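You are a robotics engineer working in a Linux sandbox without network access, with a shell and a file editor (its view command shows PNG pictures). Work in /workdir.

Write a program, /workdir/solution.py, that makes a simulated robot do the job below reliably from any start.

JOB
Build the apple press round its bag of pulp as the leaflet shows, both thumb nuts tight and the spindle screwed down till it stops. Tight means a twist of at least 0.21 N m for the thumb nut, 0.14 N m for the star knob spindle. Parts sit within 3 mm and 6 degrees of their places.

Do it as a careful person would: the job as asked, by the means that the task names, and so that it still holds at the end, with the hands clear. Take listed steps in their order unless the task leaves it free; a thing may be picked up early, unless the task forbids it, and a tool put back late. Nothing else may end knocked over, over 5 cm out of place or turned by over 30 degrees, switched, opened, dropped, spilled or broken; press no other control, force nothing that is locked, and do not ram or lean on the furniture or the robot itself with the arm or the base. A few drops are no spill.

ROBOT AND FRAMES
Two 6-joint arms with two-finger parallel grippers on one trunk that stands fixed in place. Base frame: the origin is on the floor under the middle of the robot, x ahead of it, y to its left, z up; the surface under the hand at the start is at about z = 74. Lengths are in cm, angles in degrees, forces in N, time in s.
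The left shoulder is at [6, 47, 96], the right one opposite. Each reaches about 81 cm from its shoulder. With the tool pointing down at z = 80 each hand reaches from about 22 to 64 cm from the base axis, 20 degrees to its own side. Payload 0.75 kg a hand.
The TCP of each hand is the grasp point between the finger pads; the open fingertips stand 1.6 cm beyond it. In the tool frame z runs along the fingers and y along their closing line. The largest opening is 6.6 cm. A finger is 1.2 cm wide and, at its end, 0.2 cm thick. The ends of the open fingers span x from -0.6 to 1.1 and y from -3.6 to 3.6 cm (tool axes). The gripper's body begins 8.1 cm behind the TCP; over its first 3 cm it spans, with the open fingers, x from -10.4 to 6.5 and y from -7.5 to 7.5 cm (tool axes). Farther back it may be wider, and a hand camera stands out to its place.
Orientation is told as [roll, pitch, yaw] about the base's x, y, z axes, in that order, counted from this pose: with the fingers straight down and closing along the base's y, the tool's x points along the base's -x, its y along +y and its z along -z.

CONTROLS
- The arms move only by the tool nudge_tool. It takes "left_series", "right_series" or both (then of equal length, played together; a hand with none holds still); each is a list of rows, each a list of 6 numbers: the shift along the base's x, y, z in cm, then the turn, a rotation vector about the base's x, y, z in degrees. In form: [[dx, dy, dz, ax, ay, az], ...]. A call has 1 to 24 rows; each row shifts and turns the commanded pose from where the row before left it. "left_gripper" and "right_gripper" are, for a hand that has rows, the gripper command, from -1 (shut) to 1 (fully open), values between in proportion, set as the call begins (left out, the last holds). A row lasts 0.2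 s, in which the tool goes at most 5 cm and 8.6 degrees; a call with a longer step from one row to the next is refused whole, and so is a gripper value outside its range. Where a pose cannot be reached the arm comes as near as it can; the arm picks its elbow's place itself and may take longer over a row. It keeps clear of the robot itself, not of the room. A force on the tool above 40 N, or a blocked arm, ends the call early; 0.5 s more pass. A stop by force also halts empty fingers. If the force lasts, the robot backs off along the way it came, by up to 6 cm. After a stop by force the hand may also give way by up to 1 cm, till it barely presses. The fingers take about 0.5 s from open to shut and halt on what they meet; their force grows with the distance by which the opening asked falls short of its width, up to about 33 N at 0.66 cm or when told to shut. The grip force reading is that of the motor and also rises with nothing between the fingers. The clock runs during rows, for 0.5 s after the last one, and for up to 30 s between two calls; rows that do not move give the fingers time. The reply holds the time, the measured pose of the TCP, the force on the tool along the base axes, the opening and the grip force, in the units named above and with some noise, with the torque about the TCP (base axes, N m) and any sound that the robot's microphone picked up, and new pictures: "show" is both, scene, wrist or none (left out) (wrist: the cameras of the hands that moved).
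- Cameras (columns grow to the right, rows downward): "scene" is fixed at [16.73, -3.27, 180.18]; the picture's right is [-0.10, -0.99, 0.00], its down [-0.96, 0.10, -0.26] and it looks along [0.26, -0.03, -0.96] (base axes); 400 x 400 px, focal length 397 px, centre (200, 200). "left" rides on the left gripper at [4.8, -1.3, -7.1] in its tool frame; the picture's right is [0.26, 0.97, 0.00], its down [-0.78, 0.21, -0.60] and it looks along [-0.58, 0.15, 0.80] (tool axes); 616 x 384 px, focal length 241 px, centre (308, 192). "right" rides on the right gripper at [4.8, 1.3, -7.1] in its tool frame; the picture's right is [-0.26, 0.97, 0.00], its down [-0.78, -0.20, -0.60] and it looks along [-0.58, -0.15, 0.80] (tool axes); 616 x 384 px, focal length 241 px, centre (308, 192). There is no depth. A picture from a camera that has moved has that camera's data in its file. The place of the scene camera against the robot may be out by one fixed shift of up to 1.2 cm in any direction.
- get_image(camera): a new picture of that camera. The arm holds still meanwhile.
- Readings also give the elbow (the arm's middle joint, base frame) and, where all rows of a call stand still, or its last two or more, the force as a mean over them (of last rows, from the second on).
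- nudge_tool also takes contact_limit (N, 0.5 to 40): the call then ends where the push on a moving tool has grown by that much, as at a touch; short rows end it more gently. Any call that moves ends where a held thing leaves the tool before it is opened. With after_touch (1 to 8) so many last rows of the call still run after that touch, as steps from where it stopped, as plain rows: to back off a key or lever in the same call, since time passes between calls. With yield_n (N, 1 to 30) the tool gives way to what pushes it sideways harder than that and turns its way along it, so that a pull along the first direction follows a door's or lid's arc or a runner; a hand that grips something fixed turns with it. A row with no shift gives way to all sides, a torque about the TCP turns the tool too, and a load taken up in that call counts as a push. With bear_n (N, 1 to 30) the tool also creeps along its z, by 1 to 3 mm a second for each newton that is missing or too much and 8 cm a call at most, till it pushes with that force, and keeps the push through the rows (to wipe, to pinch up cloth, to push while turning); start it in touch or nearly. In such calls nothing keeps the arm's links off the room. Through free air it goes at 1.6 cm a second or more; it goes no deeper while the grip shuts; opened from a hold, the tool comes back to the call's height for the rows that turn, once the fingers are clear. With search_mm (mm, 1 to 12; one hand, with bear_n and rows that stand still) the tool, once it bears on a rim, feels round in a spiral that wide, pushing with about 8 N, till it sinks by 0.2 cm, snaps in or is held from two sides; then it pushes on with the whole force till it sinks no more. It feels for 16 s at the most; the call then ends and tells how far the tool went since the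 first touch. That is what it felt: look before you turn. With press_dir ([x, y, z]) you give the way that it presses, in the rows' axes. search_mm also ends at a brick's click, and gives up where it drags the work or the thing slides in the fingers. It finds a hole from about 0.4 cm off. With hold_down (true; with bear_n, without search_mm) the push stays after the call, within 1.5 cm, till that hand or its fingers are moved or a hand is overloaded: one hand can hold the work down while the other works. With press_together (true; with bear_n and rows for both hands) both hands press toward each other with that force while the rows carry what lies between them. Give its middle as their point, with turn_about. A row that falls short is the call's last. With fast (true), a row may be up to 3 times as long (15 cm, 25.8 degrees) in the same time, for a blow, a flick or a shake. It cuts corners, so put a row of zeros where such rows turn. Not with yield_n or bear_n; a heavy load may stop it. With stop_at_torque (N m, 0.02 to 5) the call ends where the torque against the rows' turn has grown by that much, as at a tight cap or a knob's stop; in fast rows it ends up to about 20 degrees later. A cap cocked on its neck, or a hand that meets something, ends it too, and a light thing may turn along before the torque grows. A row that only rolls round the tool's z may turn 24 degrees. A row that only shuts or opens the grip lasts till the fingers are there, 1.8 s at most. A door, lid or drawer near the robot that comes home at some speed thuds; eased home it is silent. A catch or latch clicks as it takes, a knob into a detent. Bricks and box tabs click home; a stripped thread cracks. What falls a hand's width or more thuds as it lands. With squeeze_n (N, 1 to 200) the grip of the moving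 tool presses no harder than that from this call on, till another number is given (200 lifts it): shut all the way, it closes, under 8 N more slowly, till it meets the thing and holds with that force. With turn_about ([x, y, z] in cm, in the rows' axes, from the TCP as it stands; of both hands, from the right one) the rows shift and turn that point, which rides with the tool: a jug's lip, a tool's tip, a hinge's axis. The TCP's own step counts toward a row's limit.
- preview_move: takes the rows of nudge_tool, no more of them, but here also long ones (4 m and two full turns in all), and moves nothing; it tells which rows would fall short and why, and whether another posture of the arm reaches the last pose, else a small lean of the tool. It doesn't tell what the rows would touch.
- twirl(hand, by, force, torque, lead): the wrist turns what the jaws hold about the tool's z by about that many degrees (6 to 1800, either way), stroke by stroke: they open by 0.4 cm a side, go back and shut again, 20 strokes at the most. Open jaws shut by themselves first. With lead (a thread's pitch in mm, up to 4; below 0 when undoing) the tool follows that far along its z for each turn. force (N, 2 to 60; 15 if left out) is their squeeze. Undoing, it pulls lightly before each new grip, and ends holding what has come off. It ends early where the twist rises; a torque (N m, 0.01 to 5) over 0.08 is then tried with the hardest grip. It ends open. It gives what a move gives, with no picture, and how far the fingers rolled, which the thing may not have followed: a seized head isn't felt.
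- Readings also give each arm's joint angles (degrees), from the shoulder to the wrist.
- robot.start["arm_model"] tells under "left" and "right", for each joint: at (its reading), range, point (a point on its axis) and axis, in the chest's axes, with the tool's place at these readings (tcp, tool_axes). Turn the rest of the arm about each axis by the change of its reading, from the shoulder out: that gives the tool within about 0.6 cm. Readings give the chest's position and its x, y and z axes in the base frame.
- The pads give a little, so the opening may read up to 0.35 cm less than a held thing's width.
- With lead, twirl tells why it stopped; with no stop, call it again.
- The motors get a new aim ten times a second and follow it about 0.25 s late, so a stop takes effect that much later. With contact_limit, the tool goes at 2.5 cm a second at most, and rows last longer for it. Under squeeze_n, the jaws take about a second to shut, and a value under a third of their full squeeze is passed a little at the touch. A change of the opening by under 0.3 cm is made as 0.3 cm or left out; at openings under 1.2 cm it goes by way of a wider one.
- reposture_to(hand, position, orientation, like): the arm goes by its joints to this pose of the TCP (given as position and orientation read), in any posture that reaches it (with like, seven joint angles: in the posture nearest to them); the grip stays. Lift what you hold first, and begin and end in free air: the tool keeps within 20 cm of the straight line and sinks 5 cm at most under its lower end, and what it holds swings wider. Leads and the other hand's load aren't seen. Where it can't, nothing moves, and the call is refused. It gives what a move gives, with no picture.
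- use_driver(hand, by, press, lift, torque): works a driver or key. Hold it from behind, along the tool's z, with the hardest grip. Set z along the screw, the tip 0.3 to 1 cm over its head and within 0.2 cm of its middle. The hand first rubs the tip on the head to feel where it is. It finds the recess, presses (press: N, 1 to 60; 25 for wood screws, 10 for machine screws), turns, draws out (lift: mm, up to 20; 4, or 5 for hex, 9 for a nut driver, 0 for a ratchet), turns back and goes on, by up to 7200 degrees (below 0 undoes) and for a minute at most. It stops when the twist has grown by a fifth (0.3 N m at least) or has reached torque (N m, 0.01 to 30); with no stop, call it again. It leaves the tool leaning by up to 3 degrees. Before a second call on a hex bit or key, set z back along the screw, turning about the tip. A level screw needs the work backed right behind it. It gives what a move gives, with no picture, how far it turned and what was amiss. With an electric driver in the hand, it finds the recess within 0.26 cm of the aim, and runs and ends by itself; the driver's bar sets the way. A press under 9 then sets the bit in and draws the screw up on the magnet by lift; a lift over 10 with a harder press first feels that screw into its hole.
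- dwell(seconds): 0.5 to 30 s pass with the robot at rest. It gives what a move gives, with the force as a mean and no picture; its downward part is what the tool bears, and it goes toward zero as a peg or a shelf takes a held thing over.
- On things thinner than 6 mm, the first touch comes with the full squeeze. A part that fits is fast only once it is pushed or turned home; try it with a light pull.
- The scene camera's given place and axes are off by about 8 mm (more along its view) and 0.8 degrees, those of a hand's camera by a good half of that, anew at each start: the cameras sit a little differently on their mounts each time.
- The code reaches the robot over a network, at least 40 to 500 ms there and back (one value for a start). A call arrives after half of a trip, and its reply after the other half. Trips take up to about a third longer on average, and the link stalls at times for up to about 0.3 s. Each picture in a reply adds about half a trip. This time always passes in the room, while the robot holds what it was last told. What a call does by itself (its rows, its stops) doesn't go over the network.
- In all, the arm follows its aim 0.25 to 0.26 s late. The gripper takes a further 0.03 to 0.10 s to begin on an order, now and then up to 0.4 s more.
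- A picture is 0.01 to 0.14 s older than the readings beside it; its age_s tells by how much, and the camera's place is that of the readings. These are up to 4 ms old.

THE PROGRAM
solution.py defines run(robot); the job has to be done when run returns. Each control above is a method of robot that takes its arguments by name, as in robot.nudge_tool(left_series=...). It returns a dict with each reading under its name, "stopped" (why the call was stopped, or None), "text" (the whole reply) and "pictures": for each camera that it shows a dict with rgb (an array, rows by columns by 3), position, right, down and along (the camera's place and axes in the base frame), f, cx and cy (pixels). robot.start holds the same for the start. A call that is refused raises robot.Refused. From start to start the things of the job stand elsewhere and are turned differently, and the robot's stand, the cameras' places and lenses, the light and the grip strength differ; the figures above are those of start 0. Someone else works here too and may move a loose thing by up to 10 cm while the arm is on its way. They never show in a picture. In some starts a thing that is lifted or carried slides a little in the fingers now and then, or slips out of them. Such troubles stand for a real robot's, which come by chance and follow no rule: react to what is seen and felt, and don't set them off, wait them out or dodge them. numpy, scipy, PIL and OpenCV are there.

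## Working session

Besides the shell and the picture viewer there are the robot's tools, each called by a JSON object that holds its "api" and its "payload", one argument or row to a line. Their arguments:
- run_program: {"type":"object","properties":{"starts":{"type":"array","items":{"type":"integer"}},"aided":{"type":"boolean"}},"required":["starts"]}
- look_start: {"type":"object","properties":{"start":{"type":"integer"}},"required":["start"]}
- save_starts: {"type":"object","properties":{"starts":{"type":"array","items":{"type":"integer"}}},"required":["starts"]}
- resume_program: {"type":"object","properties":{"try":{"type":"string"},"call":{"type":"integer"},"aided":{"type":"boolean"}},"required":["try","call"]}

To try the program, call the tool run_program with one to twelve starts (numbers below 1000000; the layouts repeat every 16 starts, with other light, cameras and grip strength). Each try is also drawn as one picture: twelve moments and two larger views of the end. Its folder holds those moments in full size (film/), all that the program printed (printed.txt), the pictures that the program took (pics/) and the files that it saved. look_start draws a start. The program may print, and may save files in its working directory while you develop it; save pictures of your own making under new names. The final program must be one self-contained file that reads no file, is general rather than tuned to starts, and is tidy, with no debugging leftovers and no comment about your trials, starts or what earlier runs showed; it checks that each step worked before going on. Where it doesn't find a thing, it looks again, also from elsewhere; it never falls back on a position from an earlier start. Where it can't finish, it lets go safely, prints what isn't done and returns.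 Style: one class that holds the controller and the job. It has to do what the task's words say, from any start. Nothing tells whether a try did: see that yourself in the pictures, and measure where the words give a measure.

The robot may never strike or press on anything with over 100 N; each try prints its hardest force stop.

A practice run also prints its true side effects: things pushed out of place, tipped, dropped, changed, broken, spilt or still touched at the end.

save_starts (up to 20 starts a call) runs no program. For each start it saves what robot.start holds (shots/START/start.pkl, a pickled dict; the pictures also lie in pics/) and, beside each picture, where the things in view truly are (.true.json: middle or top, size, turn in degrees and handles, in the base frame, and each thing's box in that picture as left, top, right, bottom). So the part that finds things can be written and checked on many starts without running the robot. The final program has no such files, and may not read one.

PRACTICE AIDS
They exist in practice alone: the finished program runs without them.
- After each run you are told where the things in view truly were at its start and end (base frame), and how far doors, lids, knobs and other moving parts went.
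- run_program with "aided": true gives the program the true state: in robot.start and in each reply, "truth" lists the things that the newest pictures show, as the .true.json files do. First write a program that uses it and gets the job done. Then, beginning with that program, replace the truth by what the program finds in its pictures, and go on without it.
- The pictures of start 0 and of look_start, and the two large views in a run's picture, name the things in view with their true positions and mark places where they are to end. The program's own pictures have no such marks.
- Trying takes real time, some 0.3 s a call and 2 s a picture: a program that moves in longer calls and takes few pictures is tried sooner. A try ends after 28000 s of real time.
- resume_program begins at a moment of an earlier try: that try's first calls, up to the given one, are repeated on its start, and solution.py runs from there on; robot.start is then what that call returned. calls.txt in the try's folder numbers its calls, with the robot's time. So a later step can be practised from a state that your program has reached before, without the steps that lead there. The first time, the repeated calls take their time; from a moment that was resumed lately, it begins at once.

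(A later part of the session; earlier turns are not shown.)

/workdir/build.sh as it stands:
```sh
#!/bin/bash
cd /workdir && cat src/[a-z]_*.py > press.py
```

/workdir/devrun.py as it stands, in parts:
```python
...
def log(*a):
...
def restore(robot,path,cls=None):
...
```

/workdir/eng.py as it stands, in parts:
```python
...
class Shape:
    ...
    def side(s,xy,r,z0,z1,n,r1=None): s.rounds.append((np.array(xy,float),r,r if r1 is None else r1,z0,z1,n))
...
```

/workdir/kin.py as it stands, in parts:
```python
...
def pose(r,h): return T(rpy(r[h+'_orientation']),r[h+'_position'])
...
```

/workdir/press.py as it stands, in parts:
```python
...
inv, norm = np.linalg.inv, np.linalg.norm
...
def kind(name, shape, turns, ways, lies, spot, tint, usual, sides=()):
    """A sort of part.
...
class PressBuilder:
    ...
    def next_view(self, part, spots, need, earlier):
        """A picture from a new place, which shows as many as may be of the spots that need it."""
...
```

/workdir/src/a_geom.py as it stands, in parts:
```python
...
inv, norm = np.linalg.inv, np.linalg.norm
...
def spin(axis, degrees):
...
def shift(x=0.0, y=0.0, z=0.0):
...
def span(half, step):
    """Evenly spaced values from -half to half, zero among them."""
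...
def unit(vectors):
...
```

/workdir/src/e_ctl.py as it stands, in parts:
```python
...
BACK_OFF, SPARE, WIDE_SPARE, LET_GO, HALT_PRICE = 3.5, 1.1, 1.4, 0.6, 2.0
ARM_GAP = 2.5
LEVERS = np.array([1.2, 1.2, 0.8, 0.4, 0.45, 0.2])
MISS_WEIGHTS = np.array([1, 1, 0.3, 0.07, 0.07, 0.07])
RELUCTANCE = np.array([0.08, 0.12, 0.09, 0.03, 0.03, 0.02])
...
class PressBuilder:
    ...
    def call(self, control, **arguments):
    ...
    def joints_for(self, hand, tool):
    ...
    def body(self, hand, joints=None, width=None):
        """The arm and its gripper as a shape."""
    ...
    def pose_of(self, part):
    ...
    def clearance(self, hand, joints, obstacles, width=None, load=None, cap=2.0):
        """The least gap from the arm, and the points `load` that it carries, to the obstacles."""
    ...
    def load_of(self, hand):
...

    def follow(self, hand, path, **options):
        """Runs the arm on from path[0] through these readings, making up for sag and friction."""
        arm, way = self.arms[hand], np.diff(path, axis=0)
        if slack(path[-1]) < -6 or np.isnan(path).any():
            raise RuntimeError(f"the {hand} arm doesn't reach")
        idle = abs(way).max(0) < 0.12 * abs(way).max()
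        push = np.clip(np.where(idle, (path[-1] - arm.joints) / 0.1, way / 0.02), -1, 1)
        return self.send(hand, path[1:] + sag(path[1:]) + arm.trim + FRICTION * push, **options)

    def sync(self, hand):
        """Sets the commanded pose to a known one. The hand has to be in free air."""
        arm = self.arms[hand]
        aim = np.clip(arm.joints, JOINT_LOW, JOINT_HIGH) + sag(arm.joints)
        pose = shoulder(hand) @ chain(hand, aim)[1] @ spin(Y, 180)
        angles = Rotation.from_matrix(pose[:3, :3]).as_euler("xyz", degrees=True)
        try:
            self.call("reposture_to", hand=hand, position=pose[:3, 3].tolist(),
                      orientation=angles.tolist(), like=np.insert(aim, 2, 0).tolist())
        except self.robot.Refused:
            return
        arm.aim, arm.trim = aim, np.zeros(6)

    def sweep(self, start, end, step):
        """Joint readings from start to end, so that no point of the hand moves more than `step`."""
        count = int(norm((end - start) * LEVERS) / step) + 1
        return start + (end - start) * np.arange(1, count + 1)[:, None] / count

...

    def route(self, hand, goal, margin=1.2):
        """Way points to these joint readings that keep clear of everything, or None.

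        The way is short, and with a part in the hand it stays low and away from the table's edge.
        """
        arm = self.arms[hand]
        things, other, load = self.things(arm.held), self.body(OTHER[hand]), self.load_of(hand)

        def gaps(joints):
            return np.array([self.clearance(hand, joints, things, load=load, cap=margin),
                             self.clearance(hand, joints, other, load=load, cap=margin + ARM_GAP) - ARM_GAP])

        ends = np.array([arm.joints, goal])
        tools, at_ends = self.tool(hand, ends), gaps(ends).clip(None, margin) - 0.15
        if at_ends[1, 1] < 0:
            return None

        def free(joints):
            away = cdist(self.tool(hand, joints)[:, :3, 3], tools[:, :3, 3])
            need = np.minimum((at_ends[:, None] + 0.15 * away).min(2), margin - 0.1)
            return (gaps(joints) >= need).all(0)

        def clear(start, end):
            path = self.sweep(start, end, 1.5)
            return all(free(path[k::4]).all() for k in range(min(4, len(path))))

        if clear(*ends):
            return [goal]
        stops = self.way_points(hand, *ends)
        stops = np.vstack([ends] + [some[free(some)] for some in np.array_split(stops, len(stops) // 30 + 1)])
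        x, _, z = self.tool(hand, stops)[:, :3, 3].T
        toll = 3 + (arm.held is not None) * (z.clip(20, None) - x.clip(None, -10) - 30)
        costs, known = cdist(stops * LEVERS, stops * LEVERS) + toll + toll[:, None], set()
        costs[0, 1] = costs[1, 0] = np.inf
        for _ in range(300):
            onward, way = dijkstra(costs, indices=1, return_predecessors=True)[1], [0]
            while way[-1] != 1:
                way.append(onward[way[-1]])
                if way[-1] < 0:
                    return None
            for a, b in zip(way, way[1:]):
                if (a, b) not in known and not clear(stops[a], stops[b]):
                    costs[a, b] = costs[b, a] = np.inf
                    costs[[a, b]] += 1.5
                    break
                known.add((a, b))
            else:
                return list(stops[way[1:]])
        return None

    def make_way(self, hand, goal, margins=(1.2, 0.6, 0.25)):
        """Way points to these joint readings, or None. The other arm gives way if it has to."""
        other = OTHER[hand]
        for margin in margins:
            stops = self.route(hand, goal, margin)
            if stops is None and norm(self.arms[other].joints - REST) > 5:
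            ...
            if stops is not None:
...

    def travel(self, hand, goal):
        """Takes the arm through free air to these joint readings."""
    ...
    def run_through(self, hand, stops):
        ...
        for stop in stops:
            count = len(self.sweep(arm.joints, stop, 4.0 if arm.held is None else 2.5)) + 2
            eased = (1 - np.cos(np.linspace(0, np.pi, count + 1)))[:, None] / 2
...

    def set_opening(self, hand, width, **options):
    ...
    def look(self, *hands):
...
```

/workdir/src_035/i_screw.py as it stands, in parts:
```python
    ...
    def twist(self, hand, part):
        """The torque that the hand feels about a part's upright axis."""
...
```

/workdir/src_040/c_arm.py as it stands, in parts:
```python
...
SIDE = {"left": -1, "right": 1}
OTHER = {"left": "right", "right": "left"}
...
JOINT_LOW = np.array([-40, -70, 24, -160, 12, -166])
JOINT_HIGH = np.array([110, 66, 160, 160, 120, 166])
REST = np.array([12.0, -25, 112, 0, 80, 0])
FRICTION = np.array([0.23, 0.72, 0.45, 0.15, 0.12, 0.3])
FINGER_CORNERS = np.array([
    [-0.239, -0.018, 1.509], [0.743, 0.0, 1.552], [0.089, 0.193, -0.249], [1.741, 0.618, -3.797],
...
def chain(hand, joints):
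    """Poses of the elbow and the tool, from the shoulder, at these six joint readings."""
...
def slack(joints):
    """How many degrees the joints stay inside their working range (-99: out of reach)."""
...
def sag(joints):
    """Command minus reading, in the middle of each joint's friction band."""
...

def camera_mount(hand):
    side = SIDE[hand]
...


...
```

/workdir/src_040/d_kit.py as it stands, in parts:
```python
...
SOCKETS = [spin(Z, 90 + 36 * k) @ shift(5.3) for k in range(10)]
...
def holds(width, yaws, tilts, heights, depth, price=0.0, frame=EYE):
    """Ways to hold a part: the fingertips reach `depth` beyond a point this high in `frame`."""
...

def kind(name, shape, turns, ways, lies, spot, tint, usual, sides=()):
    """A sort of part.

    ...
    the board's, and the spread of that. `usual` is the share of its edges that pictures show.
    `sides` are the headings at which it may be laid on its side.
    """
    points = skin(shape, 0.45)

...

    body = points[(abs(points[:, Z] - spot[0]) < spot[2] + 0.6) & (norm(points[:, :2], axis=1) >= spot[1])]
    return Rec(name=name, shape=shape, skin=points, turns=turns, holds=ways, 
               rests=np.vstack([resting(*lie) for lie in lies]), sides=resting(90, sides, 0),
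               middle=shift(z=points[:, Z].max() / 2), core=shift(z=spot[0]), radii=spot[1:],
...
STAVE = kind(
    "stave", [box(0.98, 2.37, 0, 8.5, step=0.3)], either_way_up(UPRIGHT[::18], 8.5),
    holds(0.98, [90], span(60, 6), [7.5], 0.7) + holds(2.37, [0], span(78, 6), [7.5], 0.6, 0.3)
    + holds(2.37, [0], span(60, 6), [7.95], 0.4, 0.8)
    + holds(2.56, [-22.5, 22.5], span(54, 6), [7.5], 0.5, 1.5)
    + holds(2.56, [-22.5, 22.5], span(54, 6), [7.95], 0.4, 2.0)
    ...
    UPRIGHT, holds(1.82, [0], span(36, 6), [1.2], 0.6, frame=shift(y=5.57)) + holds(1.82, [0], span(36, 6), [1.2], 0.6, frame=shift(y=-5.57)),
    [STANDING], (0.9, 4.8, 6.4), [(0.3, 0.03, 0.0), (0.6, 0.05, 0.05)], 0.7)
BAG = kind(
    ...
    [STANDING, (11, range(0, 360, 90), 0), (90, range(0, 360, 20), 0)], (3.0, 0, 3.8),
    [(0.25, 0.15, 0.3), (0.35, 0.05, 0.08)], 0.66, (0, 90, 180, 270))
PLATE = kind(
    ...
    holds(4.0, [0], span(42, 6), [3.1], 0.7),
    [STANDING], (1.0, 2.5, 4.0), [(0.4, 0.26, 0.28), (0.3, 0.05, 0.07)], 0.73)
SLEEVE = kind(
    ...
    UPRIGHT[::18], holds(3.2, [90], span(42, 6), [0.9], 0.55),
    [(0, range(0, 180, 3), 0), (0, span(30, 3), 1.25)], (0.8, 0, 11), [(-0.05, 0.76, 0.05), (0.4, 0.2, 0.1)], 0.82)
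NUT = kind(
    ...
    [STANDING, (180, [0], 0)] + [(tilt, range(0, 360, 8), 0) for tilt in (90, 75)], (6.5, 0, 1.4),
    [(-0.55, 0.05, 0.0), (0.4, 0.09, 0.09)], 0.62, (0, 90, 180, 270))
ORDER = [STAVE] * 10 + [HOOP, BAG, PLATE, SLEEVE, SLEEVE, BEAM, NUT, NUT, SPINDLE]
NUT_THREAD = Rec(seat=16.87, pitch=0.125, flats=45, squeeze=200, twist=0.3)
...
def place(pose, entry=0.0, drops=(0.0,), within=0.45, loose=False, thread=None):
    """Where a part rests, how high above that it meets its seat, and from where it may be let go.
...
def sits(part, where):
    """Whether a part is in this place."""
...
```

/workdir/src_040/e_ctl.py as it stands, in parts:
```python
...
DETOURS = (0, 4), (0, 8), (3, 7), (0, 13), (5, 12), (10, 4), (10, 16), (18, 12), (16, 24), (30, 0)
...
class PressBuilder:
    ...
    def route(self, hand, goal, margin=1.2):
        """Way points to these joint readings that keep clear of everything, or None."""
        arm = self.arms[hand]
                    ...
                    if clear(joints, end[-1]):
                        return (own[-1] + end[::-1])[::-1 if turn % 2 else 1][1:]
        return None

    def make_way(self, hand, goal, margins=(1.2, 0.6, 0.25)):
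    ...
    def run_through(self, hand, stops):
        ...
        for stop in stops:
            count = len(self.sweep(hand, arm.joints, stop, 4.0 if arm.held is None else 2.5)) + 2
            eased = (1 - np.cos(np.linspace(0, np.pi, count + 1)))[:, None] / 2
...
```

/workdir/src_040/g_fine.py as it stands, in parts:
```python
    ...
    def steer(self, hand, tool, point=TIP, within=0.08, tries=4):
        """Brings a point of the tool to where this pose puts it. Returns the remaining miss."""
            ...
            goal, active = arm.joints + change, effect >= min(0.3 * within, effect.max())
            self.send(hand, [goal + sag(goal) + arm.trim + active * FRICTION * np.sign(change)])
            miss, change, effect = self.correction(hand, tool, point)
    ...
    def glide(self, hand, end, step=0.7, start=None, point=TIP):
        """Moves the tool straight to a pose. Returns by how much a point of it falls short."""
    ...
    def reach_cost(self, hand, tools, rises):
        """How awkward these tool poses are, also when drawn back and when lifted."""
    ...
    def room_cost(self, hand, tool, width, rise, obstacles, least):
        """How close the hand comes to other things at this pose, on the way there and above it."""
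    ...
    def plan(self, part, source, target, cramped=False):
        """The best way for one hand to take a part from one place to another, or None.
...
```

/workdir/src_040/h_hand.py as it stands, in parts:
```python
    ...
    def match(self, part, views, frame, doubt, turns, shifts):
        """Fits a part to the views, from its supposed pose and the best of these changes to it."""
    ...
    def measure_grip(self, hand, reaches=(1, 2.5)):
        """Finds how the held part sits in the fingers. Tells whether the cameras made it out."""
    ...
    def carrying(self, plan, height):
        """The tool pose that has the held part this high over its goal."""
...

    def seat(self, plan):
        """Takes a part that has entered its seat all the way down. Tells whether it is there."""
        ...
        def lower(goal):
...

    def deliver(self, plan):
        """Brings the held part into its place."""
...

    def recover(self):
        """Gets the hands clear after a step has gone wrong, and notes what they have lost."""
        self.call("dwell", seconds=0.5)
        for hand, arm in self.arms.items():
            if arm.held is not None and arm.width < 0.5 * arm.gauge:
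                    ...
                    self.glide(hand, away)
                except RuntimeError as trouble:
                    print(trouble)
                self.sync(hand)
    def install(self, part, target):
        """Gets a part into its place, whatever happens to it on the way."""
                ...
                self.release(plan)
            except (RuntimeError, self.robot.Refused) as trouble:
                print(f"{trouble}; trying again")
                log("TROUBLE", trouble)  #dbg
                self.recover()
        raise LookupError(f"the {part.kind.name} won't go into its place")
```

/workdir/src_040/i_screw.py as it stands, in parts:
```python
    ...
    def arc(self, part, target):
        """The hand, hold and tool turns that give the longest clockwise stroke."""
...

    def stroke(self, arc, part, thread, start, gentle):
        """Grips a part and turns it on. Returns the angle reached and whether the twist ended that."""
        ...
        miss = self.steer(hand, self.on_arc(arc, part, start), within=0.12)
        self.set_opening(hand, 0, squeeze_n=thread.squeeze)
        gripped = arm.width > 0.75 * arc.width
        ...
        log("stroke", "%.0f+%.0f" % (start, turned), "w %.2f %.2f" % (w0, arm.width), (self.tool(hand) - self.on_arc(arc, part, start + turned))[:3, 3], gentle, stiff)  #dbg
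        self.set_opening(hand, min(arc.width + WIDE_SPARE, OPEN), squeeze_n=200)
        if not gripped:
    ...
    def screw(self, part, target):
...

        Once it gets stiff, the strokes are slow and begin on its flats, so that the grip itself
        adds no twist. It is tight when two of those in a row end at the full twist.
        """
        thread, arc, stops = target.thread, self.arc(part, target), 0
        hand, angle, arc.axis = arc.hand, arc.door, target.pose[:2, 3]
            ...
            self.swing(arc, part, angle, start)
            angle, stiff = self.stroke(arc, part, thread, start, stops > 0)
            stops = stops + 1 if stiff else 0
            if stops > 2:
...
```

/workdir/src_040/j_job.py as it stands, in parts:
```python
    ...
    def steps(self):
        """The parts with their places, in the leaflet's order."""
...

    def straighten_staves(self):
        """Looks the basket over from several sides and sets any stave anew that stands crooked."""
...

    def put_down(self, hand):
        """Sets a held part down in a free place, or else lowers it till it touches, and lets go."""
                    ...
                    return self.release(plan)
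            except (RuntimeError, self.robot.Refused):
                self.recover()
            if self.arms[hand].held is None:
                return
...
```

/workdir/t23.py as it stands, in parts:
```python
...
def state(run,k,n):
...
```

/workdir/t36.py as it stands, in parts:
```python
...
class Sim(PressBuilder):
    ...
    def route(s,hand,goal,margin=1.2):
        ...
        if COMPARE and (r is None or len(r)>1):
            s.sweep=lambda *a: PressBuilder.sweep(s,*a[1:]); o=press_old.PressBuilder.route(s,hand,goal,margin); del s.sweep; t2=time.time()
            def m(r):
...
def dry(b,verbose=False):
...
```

```bash
cd /workdir; export OMP_NUM_THREADS=1 OPENBLAS_NUM_THREADS=1; cp src_040/a_geom.py src_040/e_ctl.py src/; python - <<'E'
s=open('src/e_ctl.py').read()
old=s[s.index("    def sweep(self"):s.index("    def make_way(self")]
new='''    def route(self, hand, goal, margin=1.2):
        """Way points to these joint readings that keep clear of everything, or None.

        Of several ways it takes one that is short, stays low and keeps off the table's edge.
        """
        arm = self.arms[hand]
        things, other, load = self.things(arm.held), self.body(OTHER[hand]), self.load_of(hand)

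        def gaps(joints):
            return np.array([self.clearance(hand, joints, things, load=load, cap=margin),
                             self.clearance(hand, joints, other, load=load, cap=margin + ARM_GAP) - ARM_GAP])

        ends = np.array([arm.joints, goal])
        tools, at_ends = self.tool(hand, ends), gaps(ends).clip(None, margin) - 0.15

        def clear(start, end):
            path = sweep(start, end, 1.5)
            away = cdist(self.tool(hand, path)[:, :3, 3], tools[:, :3, 3])
            need = np.minimum((at_ends[:, None] + 0.15 * away).min(2), margin - 0.1)
            return all((gaps(path[k::3]) >= need[:, k::3]).all() for k in range(min(3, len(path))))

        def cut_short(way):
            if len(way) < 3:
                return way
            far = next((k for k in range(len(way) - 1, 1, -1) if clear(way[0], way[k])), 1)
            return way[:1] + cut_short(way[far:])

        def cost(way):
            x, _, z = self.tool(hand, np.array(way))[:, :3, 3].T
            return norm(np.diff(way, axis=0) * LEVERS, axis=1).sum() + 3 * (z.max() - min(x.min(), -10))

        if at_ends[1, 1] < 0:
            return None
        if clear(*ends):
            return [goal]
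        ways = [cut_short(way) for way in islice(self.detours(hand, ends, clear), 5 if arm.held else 1)]
        return min(ways, key=cost)[1:] if ways else None

    def detours(self, hand, ends, clear):
        """Free ways between two postures. They grow from both ends, mostly upward and back."""
        ways, chance = [[[end]] for end in ends], np.random.default_rng(0)
        for turn in range(2 * len(DETOURS) + 200):
            own, far = ways[turn % 2], ways[1 - turn % 2]
            usual = turn < 2 * len(DETOURS)
            way = own[0 if usual else chance.integers(len(own))]
            tool = self.tool(hand, way[-1])
            back = unit((self.ends(hand)[0] - tool)[:3, 3] * (1, 1, 0))
            draw, rise = DETOURS[turn // 2] if usual else chance.uniform(0, 2.5 * len(way), 2)
            step = back * draw + (0, 0, rise) + (not usual) * chance.normal(0, (4, 4, 0))
            joints = self.joints_for(hand, shift(*step) @ tool) if draw < 30 else REST
            if slack(joints) > -3 and clear(way[-1], joints):
                own.append(way + [joints])
                for end in far if usual else far[-3:]:
                    if clear(joints, end[-1]):
                        yield (own[-1] + end[::-1])[::-1 if turn % 2 else 1]
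                        break

'''
s=s.replace(old,new).replace("self.sweep(hand, arm.joints, stop,","sweep(arm.joints, stop,")
s=s.replace("margins=(1.2, 0.6, 0.25)","margins=(1.8, 1.2, 0.6, 0.25)")
open('src/e_ctl.py','w').write(s)
s=open('src/c_arm.py').read()
s=s.replace("FINGER_CORNERS = np","LEVERS = np.array([1.2, 1.2, 0.8, 0.4, 0.45, 0.2])\nFINGER_CORNERS = np",1)
s=s.replace('''def camera_mount''','''def sweep(start, end, step):
    """Joint readings from start to end, so that no point of the hand moves more than `step`."""
    count = int(norm((end - start) * LEVERS) / step) + 1
    return start + (end - start) * np.arange(1, count + 1)[:, None] / count


def camera_mount''')
open('src/c_arm.py','w').write(s)
E
./build.sh; sed -i 's/s.sweep=lambda \*a: PressBuilder.sweep(s,\*a\[1:\])/s.sweep=lambda *a: sweep(*a[1:])/' t36.py
cat >> t36.py <<'E'
    for m in 1.8,1.2,.6,.25: print(m,[( (S[:,1]==m)&(S[:,0]==h)).sum() for h in (0,1)],[np.isnan(S[(S[:,1]==m)&(S[:,0]==h),4]).sum() for h in (0,1)])
E
(python t36.py 36 37 33 > o1.txt 2>&1 & python t36.py 43 38 42 > o2.txt 2>&1; wait); cat o1.txt o2.txt | sed 's/np.int64//g'
```

```text
held 0 107 fail new 13 old 13 only new fails 0 time [0.13 0.11] [0.57 0.51] new [94.35  2.59 26.43] [210.12   3.    52.32] old [94.35  2.59 26.43] [210.12   3.    52.32]
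held 1 95 fail new 27 old 27 only new fails 0 time [0.51 0.21] [2.75 2.05] new [88.26  2.74 24.77] [199.33   4.    37.33] old [94.28  2.94 25.83] [268.91   8.    52.12]
1.8 [(94), (95)] [(13), (27)]
1.2 [(13), (0)] [(0), (0)]
0.6 [(0), (0)] [(0), (0)]
0.25 [(0), (0)] [(0), (0)]
held 0 94 fail new 9 old 9 only new fails 0 time [0.12 0.11] [0.58 0.54] new [90.2   2.6  24.73] [204.73   3.    41.3 ] old [90.2   2.6  24.73] [204.73   3.    41.3 ]
held 1 93 fail new 26 old 26 only new fails 0 time [0.54 0.24] [5.68 4.04] new [86.25  2.76 24.57] [198.28   4.    35.83] old [91.52  2.94 25.27] [211.18   7.    36.15]
1.8 [(82), (93)] [(9), (26)]
1.2 [(12), (0)] [(0), (0)]
0.6 [(0), (0)] [(0), (0)]
0.25 [(0), (0)] [(0), (0)]
```

```bash
cd /workdir; export OMP_NUM_THREADS=1 OPENBLAS_NUM_THREADS=1; cat > t37.py <<'E'
import t36
from t36 import *
t36.COMPARE=False
np.set_printoptions(precision=0,suppress=True,linewidth=200)
class S2(Sim):
    def route(s,hand,goal,margin=1.2):
        r=PressBuilder.route(s,hand,goal,margin); a=s.arms[hand]
        if r is not None and a.held is not None:
            J=np.array([a.joints]+list(r)); P=s.tool(hand,J)[:,:3,3]
            if P[:,2].max()>29 or len(r)>3:
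                print(a.held.kind.name,hand,margin)
                for j,p in zip(J,P): print('    ',j,p,s.tool(hand,j)[:3,2]*10, s.clearance(hand,j,s.things(a.held),load=s.load_of(hand),cap=4)*10)
        return r
for k in sys.argv[1:]: dry(restore(None,'runs/040_start%s/stock.ck'%k,S2))
E
python t37.py 36 33
```

```text
stave left 1.8
     [ 37.  42.  83. -75.  48. -71.] [ 8. 28. 12.] [ 7.  3. -6.] [11.]
     [ 52. -19. 118. -60.  72. -90.] [-16.  37.  36.] [ 7.  3. -6.] [40.]
     [  57.   41.   76.  -65.   23. -104.] [-5. -0. 15.] [ 7. -4. -6.] [22.]
     [  53.   59.   45.  -40.   30. -133.] [ 2. -4. 14.] [ 7. -4. -6.] [7.]
spindle right 1.8
     [-15.  39. 103.  68.  39.  59.] [  4. -46.   4.] [ 5.  5. -7.] [11.]
     [-15.  28. 103.  57.  44.  74.] [  4. -46.  12.] [ 5.  5. -7.] [40.]
     [ 37.  32.  53.  26.  54. -41.] [-0. -1. 33.] [ 3.  7. -7.] [40.]
     [ 37.  33.  67.  32.  42. -51.] [-0. -1. 25.] [ 3.  7. -7.] [10.]
stave left 1.8
     [ 28.  29.  92. -22.  32.  48.] [ 8. 22. 12.] [ 5.  0. -9.] [11.]
     [ 38.  -4. 103. -18.  56.  47.] [-5. 24. 30.] [ 5.  0. -9.] [40.]
     [ 39.  62.  22.  11.  64. -15.] [10. -1. 17.] [ 3. -4. -9.] [32.]
     [46. 51. 46.  8. 50. -8.] [ 3. -5. 15.] [ 3. -4. -9.] [14.]
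     [46. 48. 52.  8. 47. -9.] [ 3. -4. 15.] [ 3. -4. -9.] [7.]
stave left 1.8
     [ -8.  29. 104.  57.  64.  52.] [ 0. 35. 11.] [-0. -7. -7.] [11.]
     [-11.   9. 109.  52.  76.  63.] [-5. 36. 23.] [-0. -7. -7.] [40.]
     [  64.   22.   77.  -44.   63. -100.] [-7.  2. 30.] [ 7. -0. -7.] [40.]
     [ 62.  52.  55. -47.  56. -95.] [-1. -5. 14.] [ 7. -0. -7.] [7.]
bag right 1.8
     [   5.   18.  121.   35.   58. -133.] [-11. -36.  10.] [-2.  5. -8.] [10.]
     [   5.    2.  112.   30.   78. -117.] [-11. -36.  23.] [-2.  5. -8.] [40.]
     [ 58.  29.  53. -27.  69.  40.] [-4. -4. 34.] [ 6.  2. -8.] [40.]
     [ 58.  42.  53. -30.  56.  45.] [-0. -0. 22.] [ 6.  2. -8.] [14.]
plate right 1.8
     [ 28.  38.  91.  35.  37. -81.] [  3. -19.   6.] [ 1.  5. -9.] [8.]
     [ 27.  18.  99.  28.  47. -72.] [ -2. -22.  18.] [ 1.  5. -9.] [40.]
     [ 47.  18.  67.   8.  65. -27.] [-6. -8. 33.] [ 2.  5. -9.] [40.]
     [ 48.  45.  53.   9.  53. -29.] [-0. -0. 17.] [ 2.  5. -9.] [11.]
sleeve left 1.8
     [ 43.  21. 118.   4.  32.   4.] [-14.  18.   5.] [  1.  -1. -10.] [10.]
     [ 42.  16. 116.   4.  39.   4.] [-14.  18.   9.] [  1.  -1. -10.] [40.]
     [39. 28. 54.  4. 89.  0.] [-2. 12. 30.] [  1.  -1. -10.] [40.]
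     [39. 35. 55.  4. 81.  0.] [ 0. 10. 23.] [  1.  -1. -10.] [11.]
spindle right 1.8
     [ -5.  35. 115.  74.  47.  80.] [  2. -40.   4.] [ 3.  7. -6.] [8.]
     [ -5.  23. 115.  65.  51.  95.] [  2. -40.  12.] [ 3.  7. -6.] [40.]
     [ 42.  22.  61.  28.  59. -47.] [-3. -4. 37.] [ 1.  7. -7.] [40.]
     [ 43.  35.  63.  34.  46. -57.] [-0. -1. 25.] [ 1.  7. -7.] [10.]
```

```bash
cd /workdir; export OMP_NUM_THREADS=1 OPENBLAS_NUM_THREADS=1; python - <<'E'
s=open('src/e_ctl.py').read()
old=s[s.index("        def cut_short(way)"):s.index("    def detours(self")]
new='''        if at_ends[1, 1] < 0:
            return None
        way = list(ends) if clear(*ends) else self.detour(hand, ends, clear)
        return way and (way if arm.held is None else self.lowered(hand, way, clear))[1:]

    def lowered(self, hand, way, clear):
        """The way with its high points drawn in, so that a part is carried low over the table."""
        for part in 0.5, 0.5, 0.25, 0.25:
            for k in range(1, len(way) - 1):
                for toward in (way[k - 1] + way[k + 1]) / 2, way[k - 1], way[k + 1]:
                    trial = way[k] + part * (toward - way[k])
                    was, now = self.tool(hand, np.array([way[k], trial]))[:, Z, 3]
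                    if was > max(now, CARRY_HEIGHT) and clear(way[k - 1], trial) and clear(trial, way[k + 1]):
                        way[k] = trial
        return way

'''
s=s.replace(old,new)
s=s.replace('''        """Way points to these joint readings that keep clear of everything, or None.

        Of several ways it takes one that is short, stays low and keeps off the table's edge.
        """''','''        """Way points to these joint readings that keep clear of everything, or None."""''')
s=s.replace('''    def detours(self, hand, ends, clear):
        """Free ways between two postures. They grow from both ends, mostly upward and back."""''','''    def detour(self, hand, ends, clear):
        """A free way between two postures, or None. It grows from both ends, upward and back."""''')
s=s.replace('''                        yield (own[-1] + end[::-1])[::-1 if turn % 2 else 1]
                        break
''','''                        return (own[-1] + end[::-1])[::-1 if turn % 2 else 1]
        return None
''')
s=s.replace("ARM_GAP = 2.5","ARM_GAP, CARRY_HEIGHT = 2.5, 25")
open('src/e_ctl.py','w').write(s)
E
./build.sh; python t37.py 36 33; (python t36.py 36 37 33 > o1.txt 2>&1 & python t36.py 43 38 42 > o2.txt 2>&1; wait); cat o1.txt o2.txt | sed 's/np.int64//g'
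```

```text
stave left 1.8
     [ 37.  42.  83. -75.  48. -71.] [ 8. 28. 12.] [ 7.  3. -6.] [11.]
     [ 39.  22.  92. -66.  54. -83.] [ 3. 30. 24.] [ 7.  3. -6.] [40.]
     [ 39.  16. 100. -68.  53. -80.] [-0. 31. 24.] [ 7.  3. -6.] [40.]
     [ 42.  15. 100. -67.  52. -83.] [-1. 29. 25.] [ 8.  3. -6.] [40.]
     [  56.   24.   88.  -64.   37. -100.] [-5.  9. 24.] [ 8. -2. -6.] [25.]
     [  57.   41.   76.  -65.   23. -104.] [-5. -0. 15.] [ 7. -4. -6.] [22.]
     [  53.   59.   45.  -40.   30. -133.] [ 2. -4. 14.] [ 7. -4. -6.] [7.]
bag right 1.8
     [  -2.   17.  119.   35.   51. -118.] [-11. -37.  10.] [ 0.  5. -9.] [11.]
     [  -4.    3.  121.   30.   60. -111.] [-14. -37.  17.] [ 0.  5. -9.] [40.]
     [ 50.  32.  46. -18.  75.  30.] [-4. -4. 34.] [ 5.  2. -9.] [40.]
     [ 49.  44.  47. -19.  61.  33.] [-0. -0. 22.] [ 5.  2. -9.] [14.]
spindle right 1.8
     [-15.  39. 103.  68.  39.  59.] [  4. -46.   4.] [ 5.  5. -7.] [11.]
     [-15.  28. 103.  57.  44.  74.] [  4. -46.  12.] [ 5.  5. -7.] [40.]
     [ 37.  32.  53.  26.  54. -41.] [-0. -1. 33.] [ 3.  7. -7.] [40.]
     [ 37.  33.  67.  32.  42. -51.] [-0. -1. 25.] [ 3.  7. -7.] [10.]
stave left 1.8
     [ 28.  29.  92. -22.  32.  48.] [ 8. 22. 12.] [ 5.  0. -9.] [11.]
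     [ 26.  17.  89. -15.  46.  38.] [ 7. 25. 23.] [ 5.  0. -9.] [40.]
     [ 25.  13.  93. -14.  46.  36.] [ 6. 27. 24.] [ 5.  0. -9.] [40.]
     [ 25.  10.  94. -14.  48.  35.] [ 5. 27. 26.] [ 5.  0. -9.] [40.]
     [31. 25. 68. -5. 57. 17.] [ 8. 16. 27.] [ 4. -1. -9.] [40.]
     [37. 46. 38.  5. 65. -3.] [ 9.  4. 24.] [ 4. -3. -9.] [40.]
     [ 39.  62.  22.  11.  64. -15.] [10. -1. 17.] [ 3. -4. -9.] [32.]
     [46. 51. 46.  8. 50. -8.] [ 3. -5. 15.] [ 3. -4. -9.] [14.]
     [46. 48. 52.  8. 47. -9.] [ 3. -4. 15.] [ 3. -4. -9.] [7.]
stave left 1.8
     [ -8.  29. 104.  57.  64.  52.] [ 0. 35. 11.] [-0. -7. -7.] [11.]
     [-11.   9. 109.  52.  76.  63.] [-5. 36. 23.] [-0. -7. -7.] [40.]
     [  64.   22.   77.  -44.   63. -100.] [-7.  2. 30.] [ 7. -0. -7.] [40.]
     [ 62.  52.  55. -47.  56. -95.] [-1. -5. 14.] [ 7. -0. -7.] [7.]
stave left 1.8
     [ 20.  11. 118.  19.  45. -79.] [-8. 28. 12.] [  0.  -2. -10.] [11.]
     [ 20.  -0. 105.  16.  68. -73.] [-8. 28. 25.] [  0.  -2. -10.] [40.]
     [ 20.  -2. 107.  16.  69. -77.] [-10.  28.  25.] [ -0.  -2. -10.] [40.]
     [ 48.  27.  85.  15.  60. -63.] [-12.   5.  15.] [ -1.  -2. -10.] [40.]
     [ 45.  43.  59.  15.  70. -64.] [-5.  2. 14.] [ -1.  -2. -10.] [7.]
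bag right 1.8
     [   5.   18.  121.   35.   58. -133.] [-11. -36.  10.] [-2.  5. -8.] [10.]
     [   5.    2.  112.   30.   78. -117.] [-11. -36.  23.] [-2.  5. -8.] [40.]
     [ 58.  29.  53. -27.  69.  40.] [-4. -4. 34.] [ 6.  2. -8.] [40.]
     [ 58.  42.  53. -30.  56.  45.] [-0. -0. 22.] [ 6.  2. -8.] [14.]
spindle right 1.8
     [ -5.  35. 115.  74.  47.  80.] [  2. -40.   4.] [ 3.  7. -6.] [8.]
     [ -5.  16. 114.  59.  54. 105.] [  2. -40.  17.] [ 3.  7. -6.] [40.]
     [ 37.  32.  59.  32.  56. -28.] [ 3. -5. 30.] [ 1.  7. -7.] [40.]
     [ 43.  35.  63.  34.  46. -57.] [-0. -1. 25.] [ 1.  7. -7.] [10.]
held 0 107 fail new 13 old 13 only new fails 0 time [0.11 0.1 ] [0.47 0.48] new [94.35  2.59 26.43] [210.12   3.    52.32] old [94.35  2.59 26.43] [210.12   3.    52.32]
held 1 95 fail new 27 old 27 only new fails 0 time [0.27 0.2 ] [2.52 1.89] new [85.35  2.94 23.89] [173.9    8.    37.33] old [94.28  2.94 25.83] [268.91   8.    52.12]
1.8 [(94), (95)] [(13), (27)]
1.2 [(13), (0)] [(0), (0)]
0.6 [(0), (0)] [(0), (0)]
0.25 [(0), (0)] [(0), (0)]
held 0 94 fail new 9 old 9 only new fails 0 time [0.1 0.1] [0.47 0.47] new [90.2   2.6  24.73] [204.73   3.    41.3 ] old [90.2   2.6  24.73] [204.73   3.    41.3 ]
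held 1 93 fail new 26 old 26 only new fails 0 time [0.3  0.22] [4.83 3.84] new [84.    2.94 23.72] [173.89   7.    33.55] old [91.52  2.94 25.27] [211.18   7.    36.15]
1.8 [(82), (93)] [(9), (26)]
1.2 [(12), (0)] [(0), (0)]
0.6 [(0), (0)] [(0), (0)]
0.25 [(0), (0)] [(0), (0)]
```

```bash
cd /workdir; export OMP_NUM_THREADS=1 OPENBLAS_NUM_THREADS=1; python - <<'E'
def sub(f,*pairs):
    s=open(f).read()
    for a,b in pairs:
        assert s.count(a)==1,(f,a,s.count(a)); s=s.replace(a,b)
    open(f,'w').write(s)
sub('src/c_arm.py',("LEVERS = np","GIVE = np.array([0, 0.57, 0.45, 1.9, 1.7, 0])\nLEVERS = np"))
sub('src/d_kit.py',
 ("usual, sides=()):","usual, sides=(), weight=0.1):"),
 ("    `sides` are the headings at which it may be laid on its side.\n","    `sides` are the headings at which it may be laid on its side. `weight` is about how far it\n    pulls the hand down.\n"),
 ("holds=ways, \n","holds=ways, weight=weight,\n"),
 ("(0.6, 0.05, 0.05)], 0.7)","(0.6, 0.05, 0.05)], 0.7, weight=0.4)"),
 ("0.66, (0, 90, 180, 270))","0.66, (0, 90, 180, 270), 0.8)"),
 ("(0.3, 0.05, 0.07)], 0.73)","(0.3, 0.05, 0.07)], 0.73, weight=0.35)"),
 ("(0.4, 0.2, 0.1)], 0.82)","(0.4, 0.2, 0.1)], 0.82, weight=1.5)"),
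 ("0.62, (0, 90, 180, 270))","0.62, (0, 90, 180, 270), 0.3)"),
 ("ORDER = [STAVE]","PINCHES = holds(3.4, 90 + span(40, 10), span(72, 6), [8.2], 0.45)\nORDER = [STAVE]"))
sub('src/e_ctl.py',
 ('''    def follow(self, hand, path''','''    def command_for(self, hand, joints):
        """The joint command at which the arm, with what it holds, comes to these readings."""
        held = self.arms[hand].held
        heights = chain(hand, joints[..., None, :] + np.eye(7, 6, -1))[1][..., Z, 3]
        levers = heights[..., 1:] - heights[..., :1]
        return joints + sag(joints) + (0 if held is None else held.kind.weight) * GIVE * levers

    def follow(self, hand, path'''),
 ("path[1:] + sag(path[1:]) + arm.trim","self.command_for(hand, path[1:]) + arm.trim"),
 ("np.clip(arm.joints, JOINT_LOW, JOINT_HIGH) + sag(arm.joints)","self.command_for(hand, np.clip(arm.joints, JOINT_LOW, JOINT_HIGH))"))
sub('src/g_fine.py',("[goal + sag(goal) + arm.trim + active","[self.command_for(hand, goal) + arm.trim + active"))
s=open('src/h_hand.py').read()
old=s[s.index("    def seat(self"):s.index("    def deliver(self")]
new='''    def lower(self, plan, height, lead=(0, 0, 0)):
        """Lowers the held part to this height over its goal. Returns its miss, or None if unseen."""
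        hand, arm = plan.hand, self.arms[plan.hand]
        now = (self.pose_of(arm.held) - plan.goal)[Z, 3]
        if now > max(height, plan.drop) + 0.1:
            start, end = [shift(*lead) @ self.carrying(plan, one) for one in (now, height)]
            self.glide(hand, end, 0.5, start)
        seen = self.measure_grip(hand)
        log("seat", (self.pose_of(arm.held) - plan.goal)[:3, 3], lead, arm.force)  #dbg
        return (self.pose_of(arm.held) - plan.goal)[:3, 3] if seen else None

    def seat(self, plan):
        """Takes a part that has entered its seat all the way down. Tells whether it is there."""
        hand, foot, lead = plan.hand, self.arms[plan.hand].grip[:3, 3], np.zeros(3)
        if plan.target.loose and self.lower(plan, 0.45) is not None:
            for _ in range(3):
                self.steer(hand, self.carrying(plan, 0.4), foot, 0.05)
                miss = self.lower(plan, -0.05, lead)
                if miss is None or norm(miss[:2]) < 0.13:
                    break
                lead -= 0.7 * miss.clip(-0.3, 0.3) * (1, 1, 0)
        else:
            miss = self.lower(plan, plan.drop - 0.05)
        if miss is None or miss[Z] > plan.drop + 0.22:
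            miss = self.lower(plan, plan.drop - 0.25, lead)
        return miss is not None and miss[Z] < plan.drop + 0.22 and norm(miss[:2]) < max(plan.target.within, 0.4)

'''
open('src/h_hand.py','w').write(s.replace(old,new))
sub('src/i_screw.py',
 ("def stroke(self, arc, part, thread, start, gentle):","def stroke(self, arc, part, thread, start, squeeze, gentle):"),
 ("squeeze_n=thread.squeeze","squeeze_n=squeeze"),
 ("thread, arc, stops = target.thread, self.arc(part, target), 0","thread, arc, stops, seated = target.thread, self.arc(part, target), 0, 0"),
 ("            angle, stiff = self.stroke(arc, part, thread, start, stops > 0)\n",
  "            seated += part.pose[Z, 3] < thread.seat + 0.05\n            squeeze = thread.squeeze if stops or seated > 4 else LIGHT_SQUEEZE\n            angle, stiff = self.stroke(arc, part, thread, start, squeeze, stops > 0)\n"),
 ("        Once it gets stiff, the strokes are slow and begin on its flats, so that the grip itself\n        adds no twist. It is tight when two of those in a row end at the full twist.\n",
  "        While it runs free, a light grip keeps the press from being shaken. Once it gets stiff, the\n        strokes are slow and begin on its flats, so that the grip itself adds no twist. It is tight\n        when two of those in a row end at the full twist.\n"))
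sub('src/e_ctl.py',("ARM_GAP, CARRY_HEIGHT = 2.5, 25","ARM_GAP, CARRY_HEIGHT = 2.5, 25\nLIGHT_SQUEEZE, FULL_SQUEEZE = 10, 200"))
sub('src/i_screw.py',("squeeze_n=200","squeeze_n=FULL_SQUEEZE"))
s=open('src/j_job.py').read()
old=s[s.index("    def straighten_staves(self"):s.index("    def put_down(self")]
new='''    def pinch_for(self, part, target):
        """The hand and tool pose that best get the open fingers round the top of a stave, or None."""
        things, others, width = self.things(), self.things(part), PINCHES[0].width
        tools = np.vstack([target.pose @ STAVE.turns[:2] @ hold.pose for hold in PINCHES])
        offers = []
        for hand in SIDE:
            costs = self.reach_cost(hand, tools, 0) + 4 * abs(tools[:, :3, Y] @ target.pose[:3, Y])
            for k in np.argsort(costs)[:min(np.isfinite(costs).sum(), 120)]:
                rooms = [self.room_cost(hand, tools[k], *one, 0, obstacles, 0.15)
                         for *one, obstacles in ((width, things), (1.5, others))]
                offers.append((costs[k] + sum(rooms), hand, k))
        cost, hand, k = min(offers, default=(np.inf, None, 0))
        log("pinch", cost, hand, tools[k][:3, 2])  #dbg
        return (hand, tools[k]) if cost < np.inf else None

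    def pinch(self, hand, tool):
        """Sets a leaning stave upright by shutting the fingers lightly on its top."""
        self.set_opening(hand, PINCHES[0].width)
        self.travel(hand, self.joints_for(hand, tool @ shift(z=-BACK_OFF)))
        self.look(hand)
        self.steer(hand, tool @ shift(z=-2.5), within=0.1)
        self.glide(hand, tool)
        self.steer(hand, tool, within=0.1, tries=3)
        self.set_opening(hand, 0, squeeze_n=4)
        self.set_opening(hand, PINCHES[0].width, squeeze_n=FULL_SQUEEZE)
        self.glide(hand, tool @ shift(z=-BACK_OFF))

    def crooked_staves(self):
        """Looks the basket over from several sides. Returns the staves that are out of place."""
        staves = list(islice(self.steps(), len(SOCKETS)))
        tops = np.array([(target.pose @ shift(z=8.7))[:3, 3] for _, target in staves])
        need, views = np.ones(len(tops)), []
        for _ in range(4):
            views.append(self.next_view(None, tops, need, views))
        for part, target in staves:
            part.pose = target.pose
        for part, target in staves:
            fit = self.match(part, views, target.pose, (0.1, 0.1, 0.1, 2, 3, 2),
                             spin(Y, span(10, 1)), np.zeros((1, 3)))
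            part.sure = fit.share > 0.72 * STAVE.usual
            part.pose = fit.pose if part.sure else part.pose
            log("review", "%.2f" % fit.share, fit.count, ((fit.pose - target.pose) @ STAVE.middle)[:3, 3])  #dbg
        return [step for step in staves if not (step[0].sure and sits(*step))]

    def straighten_staves(self):
        """Makes sure that all staves stand upright in their sockets."""
        for _ in range(5):
            try:
                crooked = self.crooked_staves()
                if not crooked:
                    return
                for part, target in crooked:
                    leans = part.sure and norm((part.pose - target.pose)[:3, 3]) < 0.3
                    pinch = leans and self.pinch_for(part, target)
                    if pinch:
                        self.pinch(*pinch)
                    else:
                        self.install(part, target)
            except (RuntimeError, self.robot.Refused) as trouble:
                self.recover(trouble)
        raise LookupError("a stave won't stand upright")

'''
open('src/j_job.py','w').write(s.replace(old,new))
sub('src/j_job.py',("""            except (RuntimeError, self.robot.Refused):
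                self.recover()
            if""","""            except (RuntimeError, self.robot.Refused) as trouble:
                self.recover(trouble)
            if"""),("""                except (RuntimeError, self.robot.Refused):
                    self.recover()""","""                except (RuntimeError, self.robot.Refused) as trouble:
                    self.recover(trouble)"""))
sub('src/h_hand.py',("def recover(self):","def recover(self, trouble):"),
 ('''        self.call("dwell", seconds=0.5)\n''','''        print(f"Trouble: {trouble}.")\n        log("TROUBLE", trouble)  #dbg\n        self.call("dwell", seconds=0.5)\n'''),
 ('''                except RuntimeError as trouble:
                    print(trouble)''','''                except RuntimeError as more:
                    print(f"Trouble: {more}.")'''),
 ('''                print(f"{trouble}; trying again")
                log("TROUBLE", trouble)  #dbg
                self.recover()''','''                self.recover(trouble)'''))
E
./build.sh; cat > t38.py <<'E'
from t23 import *
for k in 33,35,36,37,39,43,45:
    b,_,_=state('040',k,10); row=[]; t=time.time()
    for part,target in list(b.steps())[:10]:
        for lean in 6.3,-6.3:
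            part.pose=target.pose@spin(Y,lean); p=b.pinch_for(part,target)
            row.append('--' if p is None else p[0][0]+'%d'%np.degrees(np.arcsin(abs(p[1][:3,1]@target.pose[:3,1]))))
        part.pose=target.pose; row.append('|')
    print(k,inv(b.base)[:2,3].round(),' '.join(row),round(time.time()-t))
E
python t38.py
```

```text
33 [48.  2.] r9 l9 | l10 l10 | -- -- | l0 l0 | r0 r0 | l0 l0 | l0 l0 | l0 l0 | l0 l0 | r0 r0 | 18
35 [49. -9.] r0 r0 | r10 r10 | r0 r0 | -- -- | r0 r0 | r0 r0 | r0 r0 | r0 r0 | r0 r0 | r0 r0 | 17
36 [55. -3.] -- -- | -- -- | -- -- | -- -- | r0 r0 | l0 l0 | l0 l0 | r0 r0 | r0 r0 | r0 r0 | 15
37 [52. -9.] r9 r9 | -- -- | r0 r0 | -- -- | r0 r0 | r0 r0 | r0 r0 | r0 r0 | r0 r0 | r0 r0 | 14
39 [47. -7.] r0 r0 | r10 r10 | r0 r0 | -- -- | r0 r0 | r0 r0 | r0 r0 | r0 r0 | r0 r0 | r0 r0 | 17
43 [51. -2.] -- -- | -- -- | -- -- | -- -- | r0 r0 | l0 l0 | l0 l0 | r0 r0 | r0 r0 | r0 r0 | 15
45 [49. -9.] r9 r9 | -- -- | r0 r0 | -- -- | r0 r0 | r0 r0 | r0 r0 | r0 r0 | r0 r0 | r0 r0 | 13
```

```bash
cd /workdir; ls; wc -l src/*.py press.py; cat build.sh; cat dev_solution.py; cat t38.py
```

```text
__pycache__
ba.py
build.sh
cal2.pkl
cal3.pkl
cal5.pkl
cal5.py
cal6.py
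close.pkl
crop.py
data.py
dev.py
dev_solution.py
devrun.py
dist.py
eng.py
exp1.py
exp2.py
kin.py
lf
lg
mem.txt
mont.py
o1.txt
o2.txt
old
pics
plot.py
press.py
press_old.py
rr.py
runs
shapefit.py
shots
show.py
solution.py
src
src_035
src_040
st.py
start0
sv.py
t1.py
t10.py
t11.py
t12.py
t13.py
t14.py
t15.py
t16.py
t17.py
t18.py
t19.py
t2.py
t20.py
t21.py
t22.py
t23.py
t24.py
t25.py
t26.py
t27.py
t28.py
t29.py
t3.py
t30.py
t31.py
t32.py
t33.py
t34.py
t35.py
t36.py
t37.py
t38.py
t4.py
t5.py
t6.py
t7.py
t8.py
t9.py
v
v0.pkl
viz.py
   284 src/a_geom.py
   153 src/b_vision.py
   101 src/c_arm.py
   160 src/d_kit.py
   434 src/e_ctl.py
   158 src/f_find.py
   154 src/g_fine.py
   215 src/h_hand.py
   101 src/i_screw.py
   139 src/j_job.py
  1899 press.py
  3798 total
#!/bin/bash
cd /workdir && cat src/[a-z]_*.py > press.py
import sys; sys.path.insert(0,'/workdir')
from devrun import *
@guard
def run(robot):
    PressBuilder(Proxy(robot)).build()
from t23 import *
for k in 33,35,36,37,39,43,45:
    b,_,_=state('040',k,10); row=[]; t=time.time()
    for part,target in list(b.steps())[:10]:
        for lean in 6.3,-6.3:
            part.pose=target.pose@spin(Y,lean); p=b.pinch_for(part,target)
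            row.append('--' if p is None else p[0][0]+'%d'%np.degrees(np.arcsin(abs(p[1][:3,1]@target.pose[:3,1]))))
        part.pose=target.pose; row.append('|')
    print(k,inv(b.base)[:2,3].round(),' '.join(row),round(time.time()-t))
```

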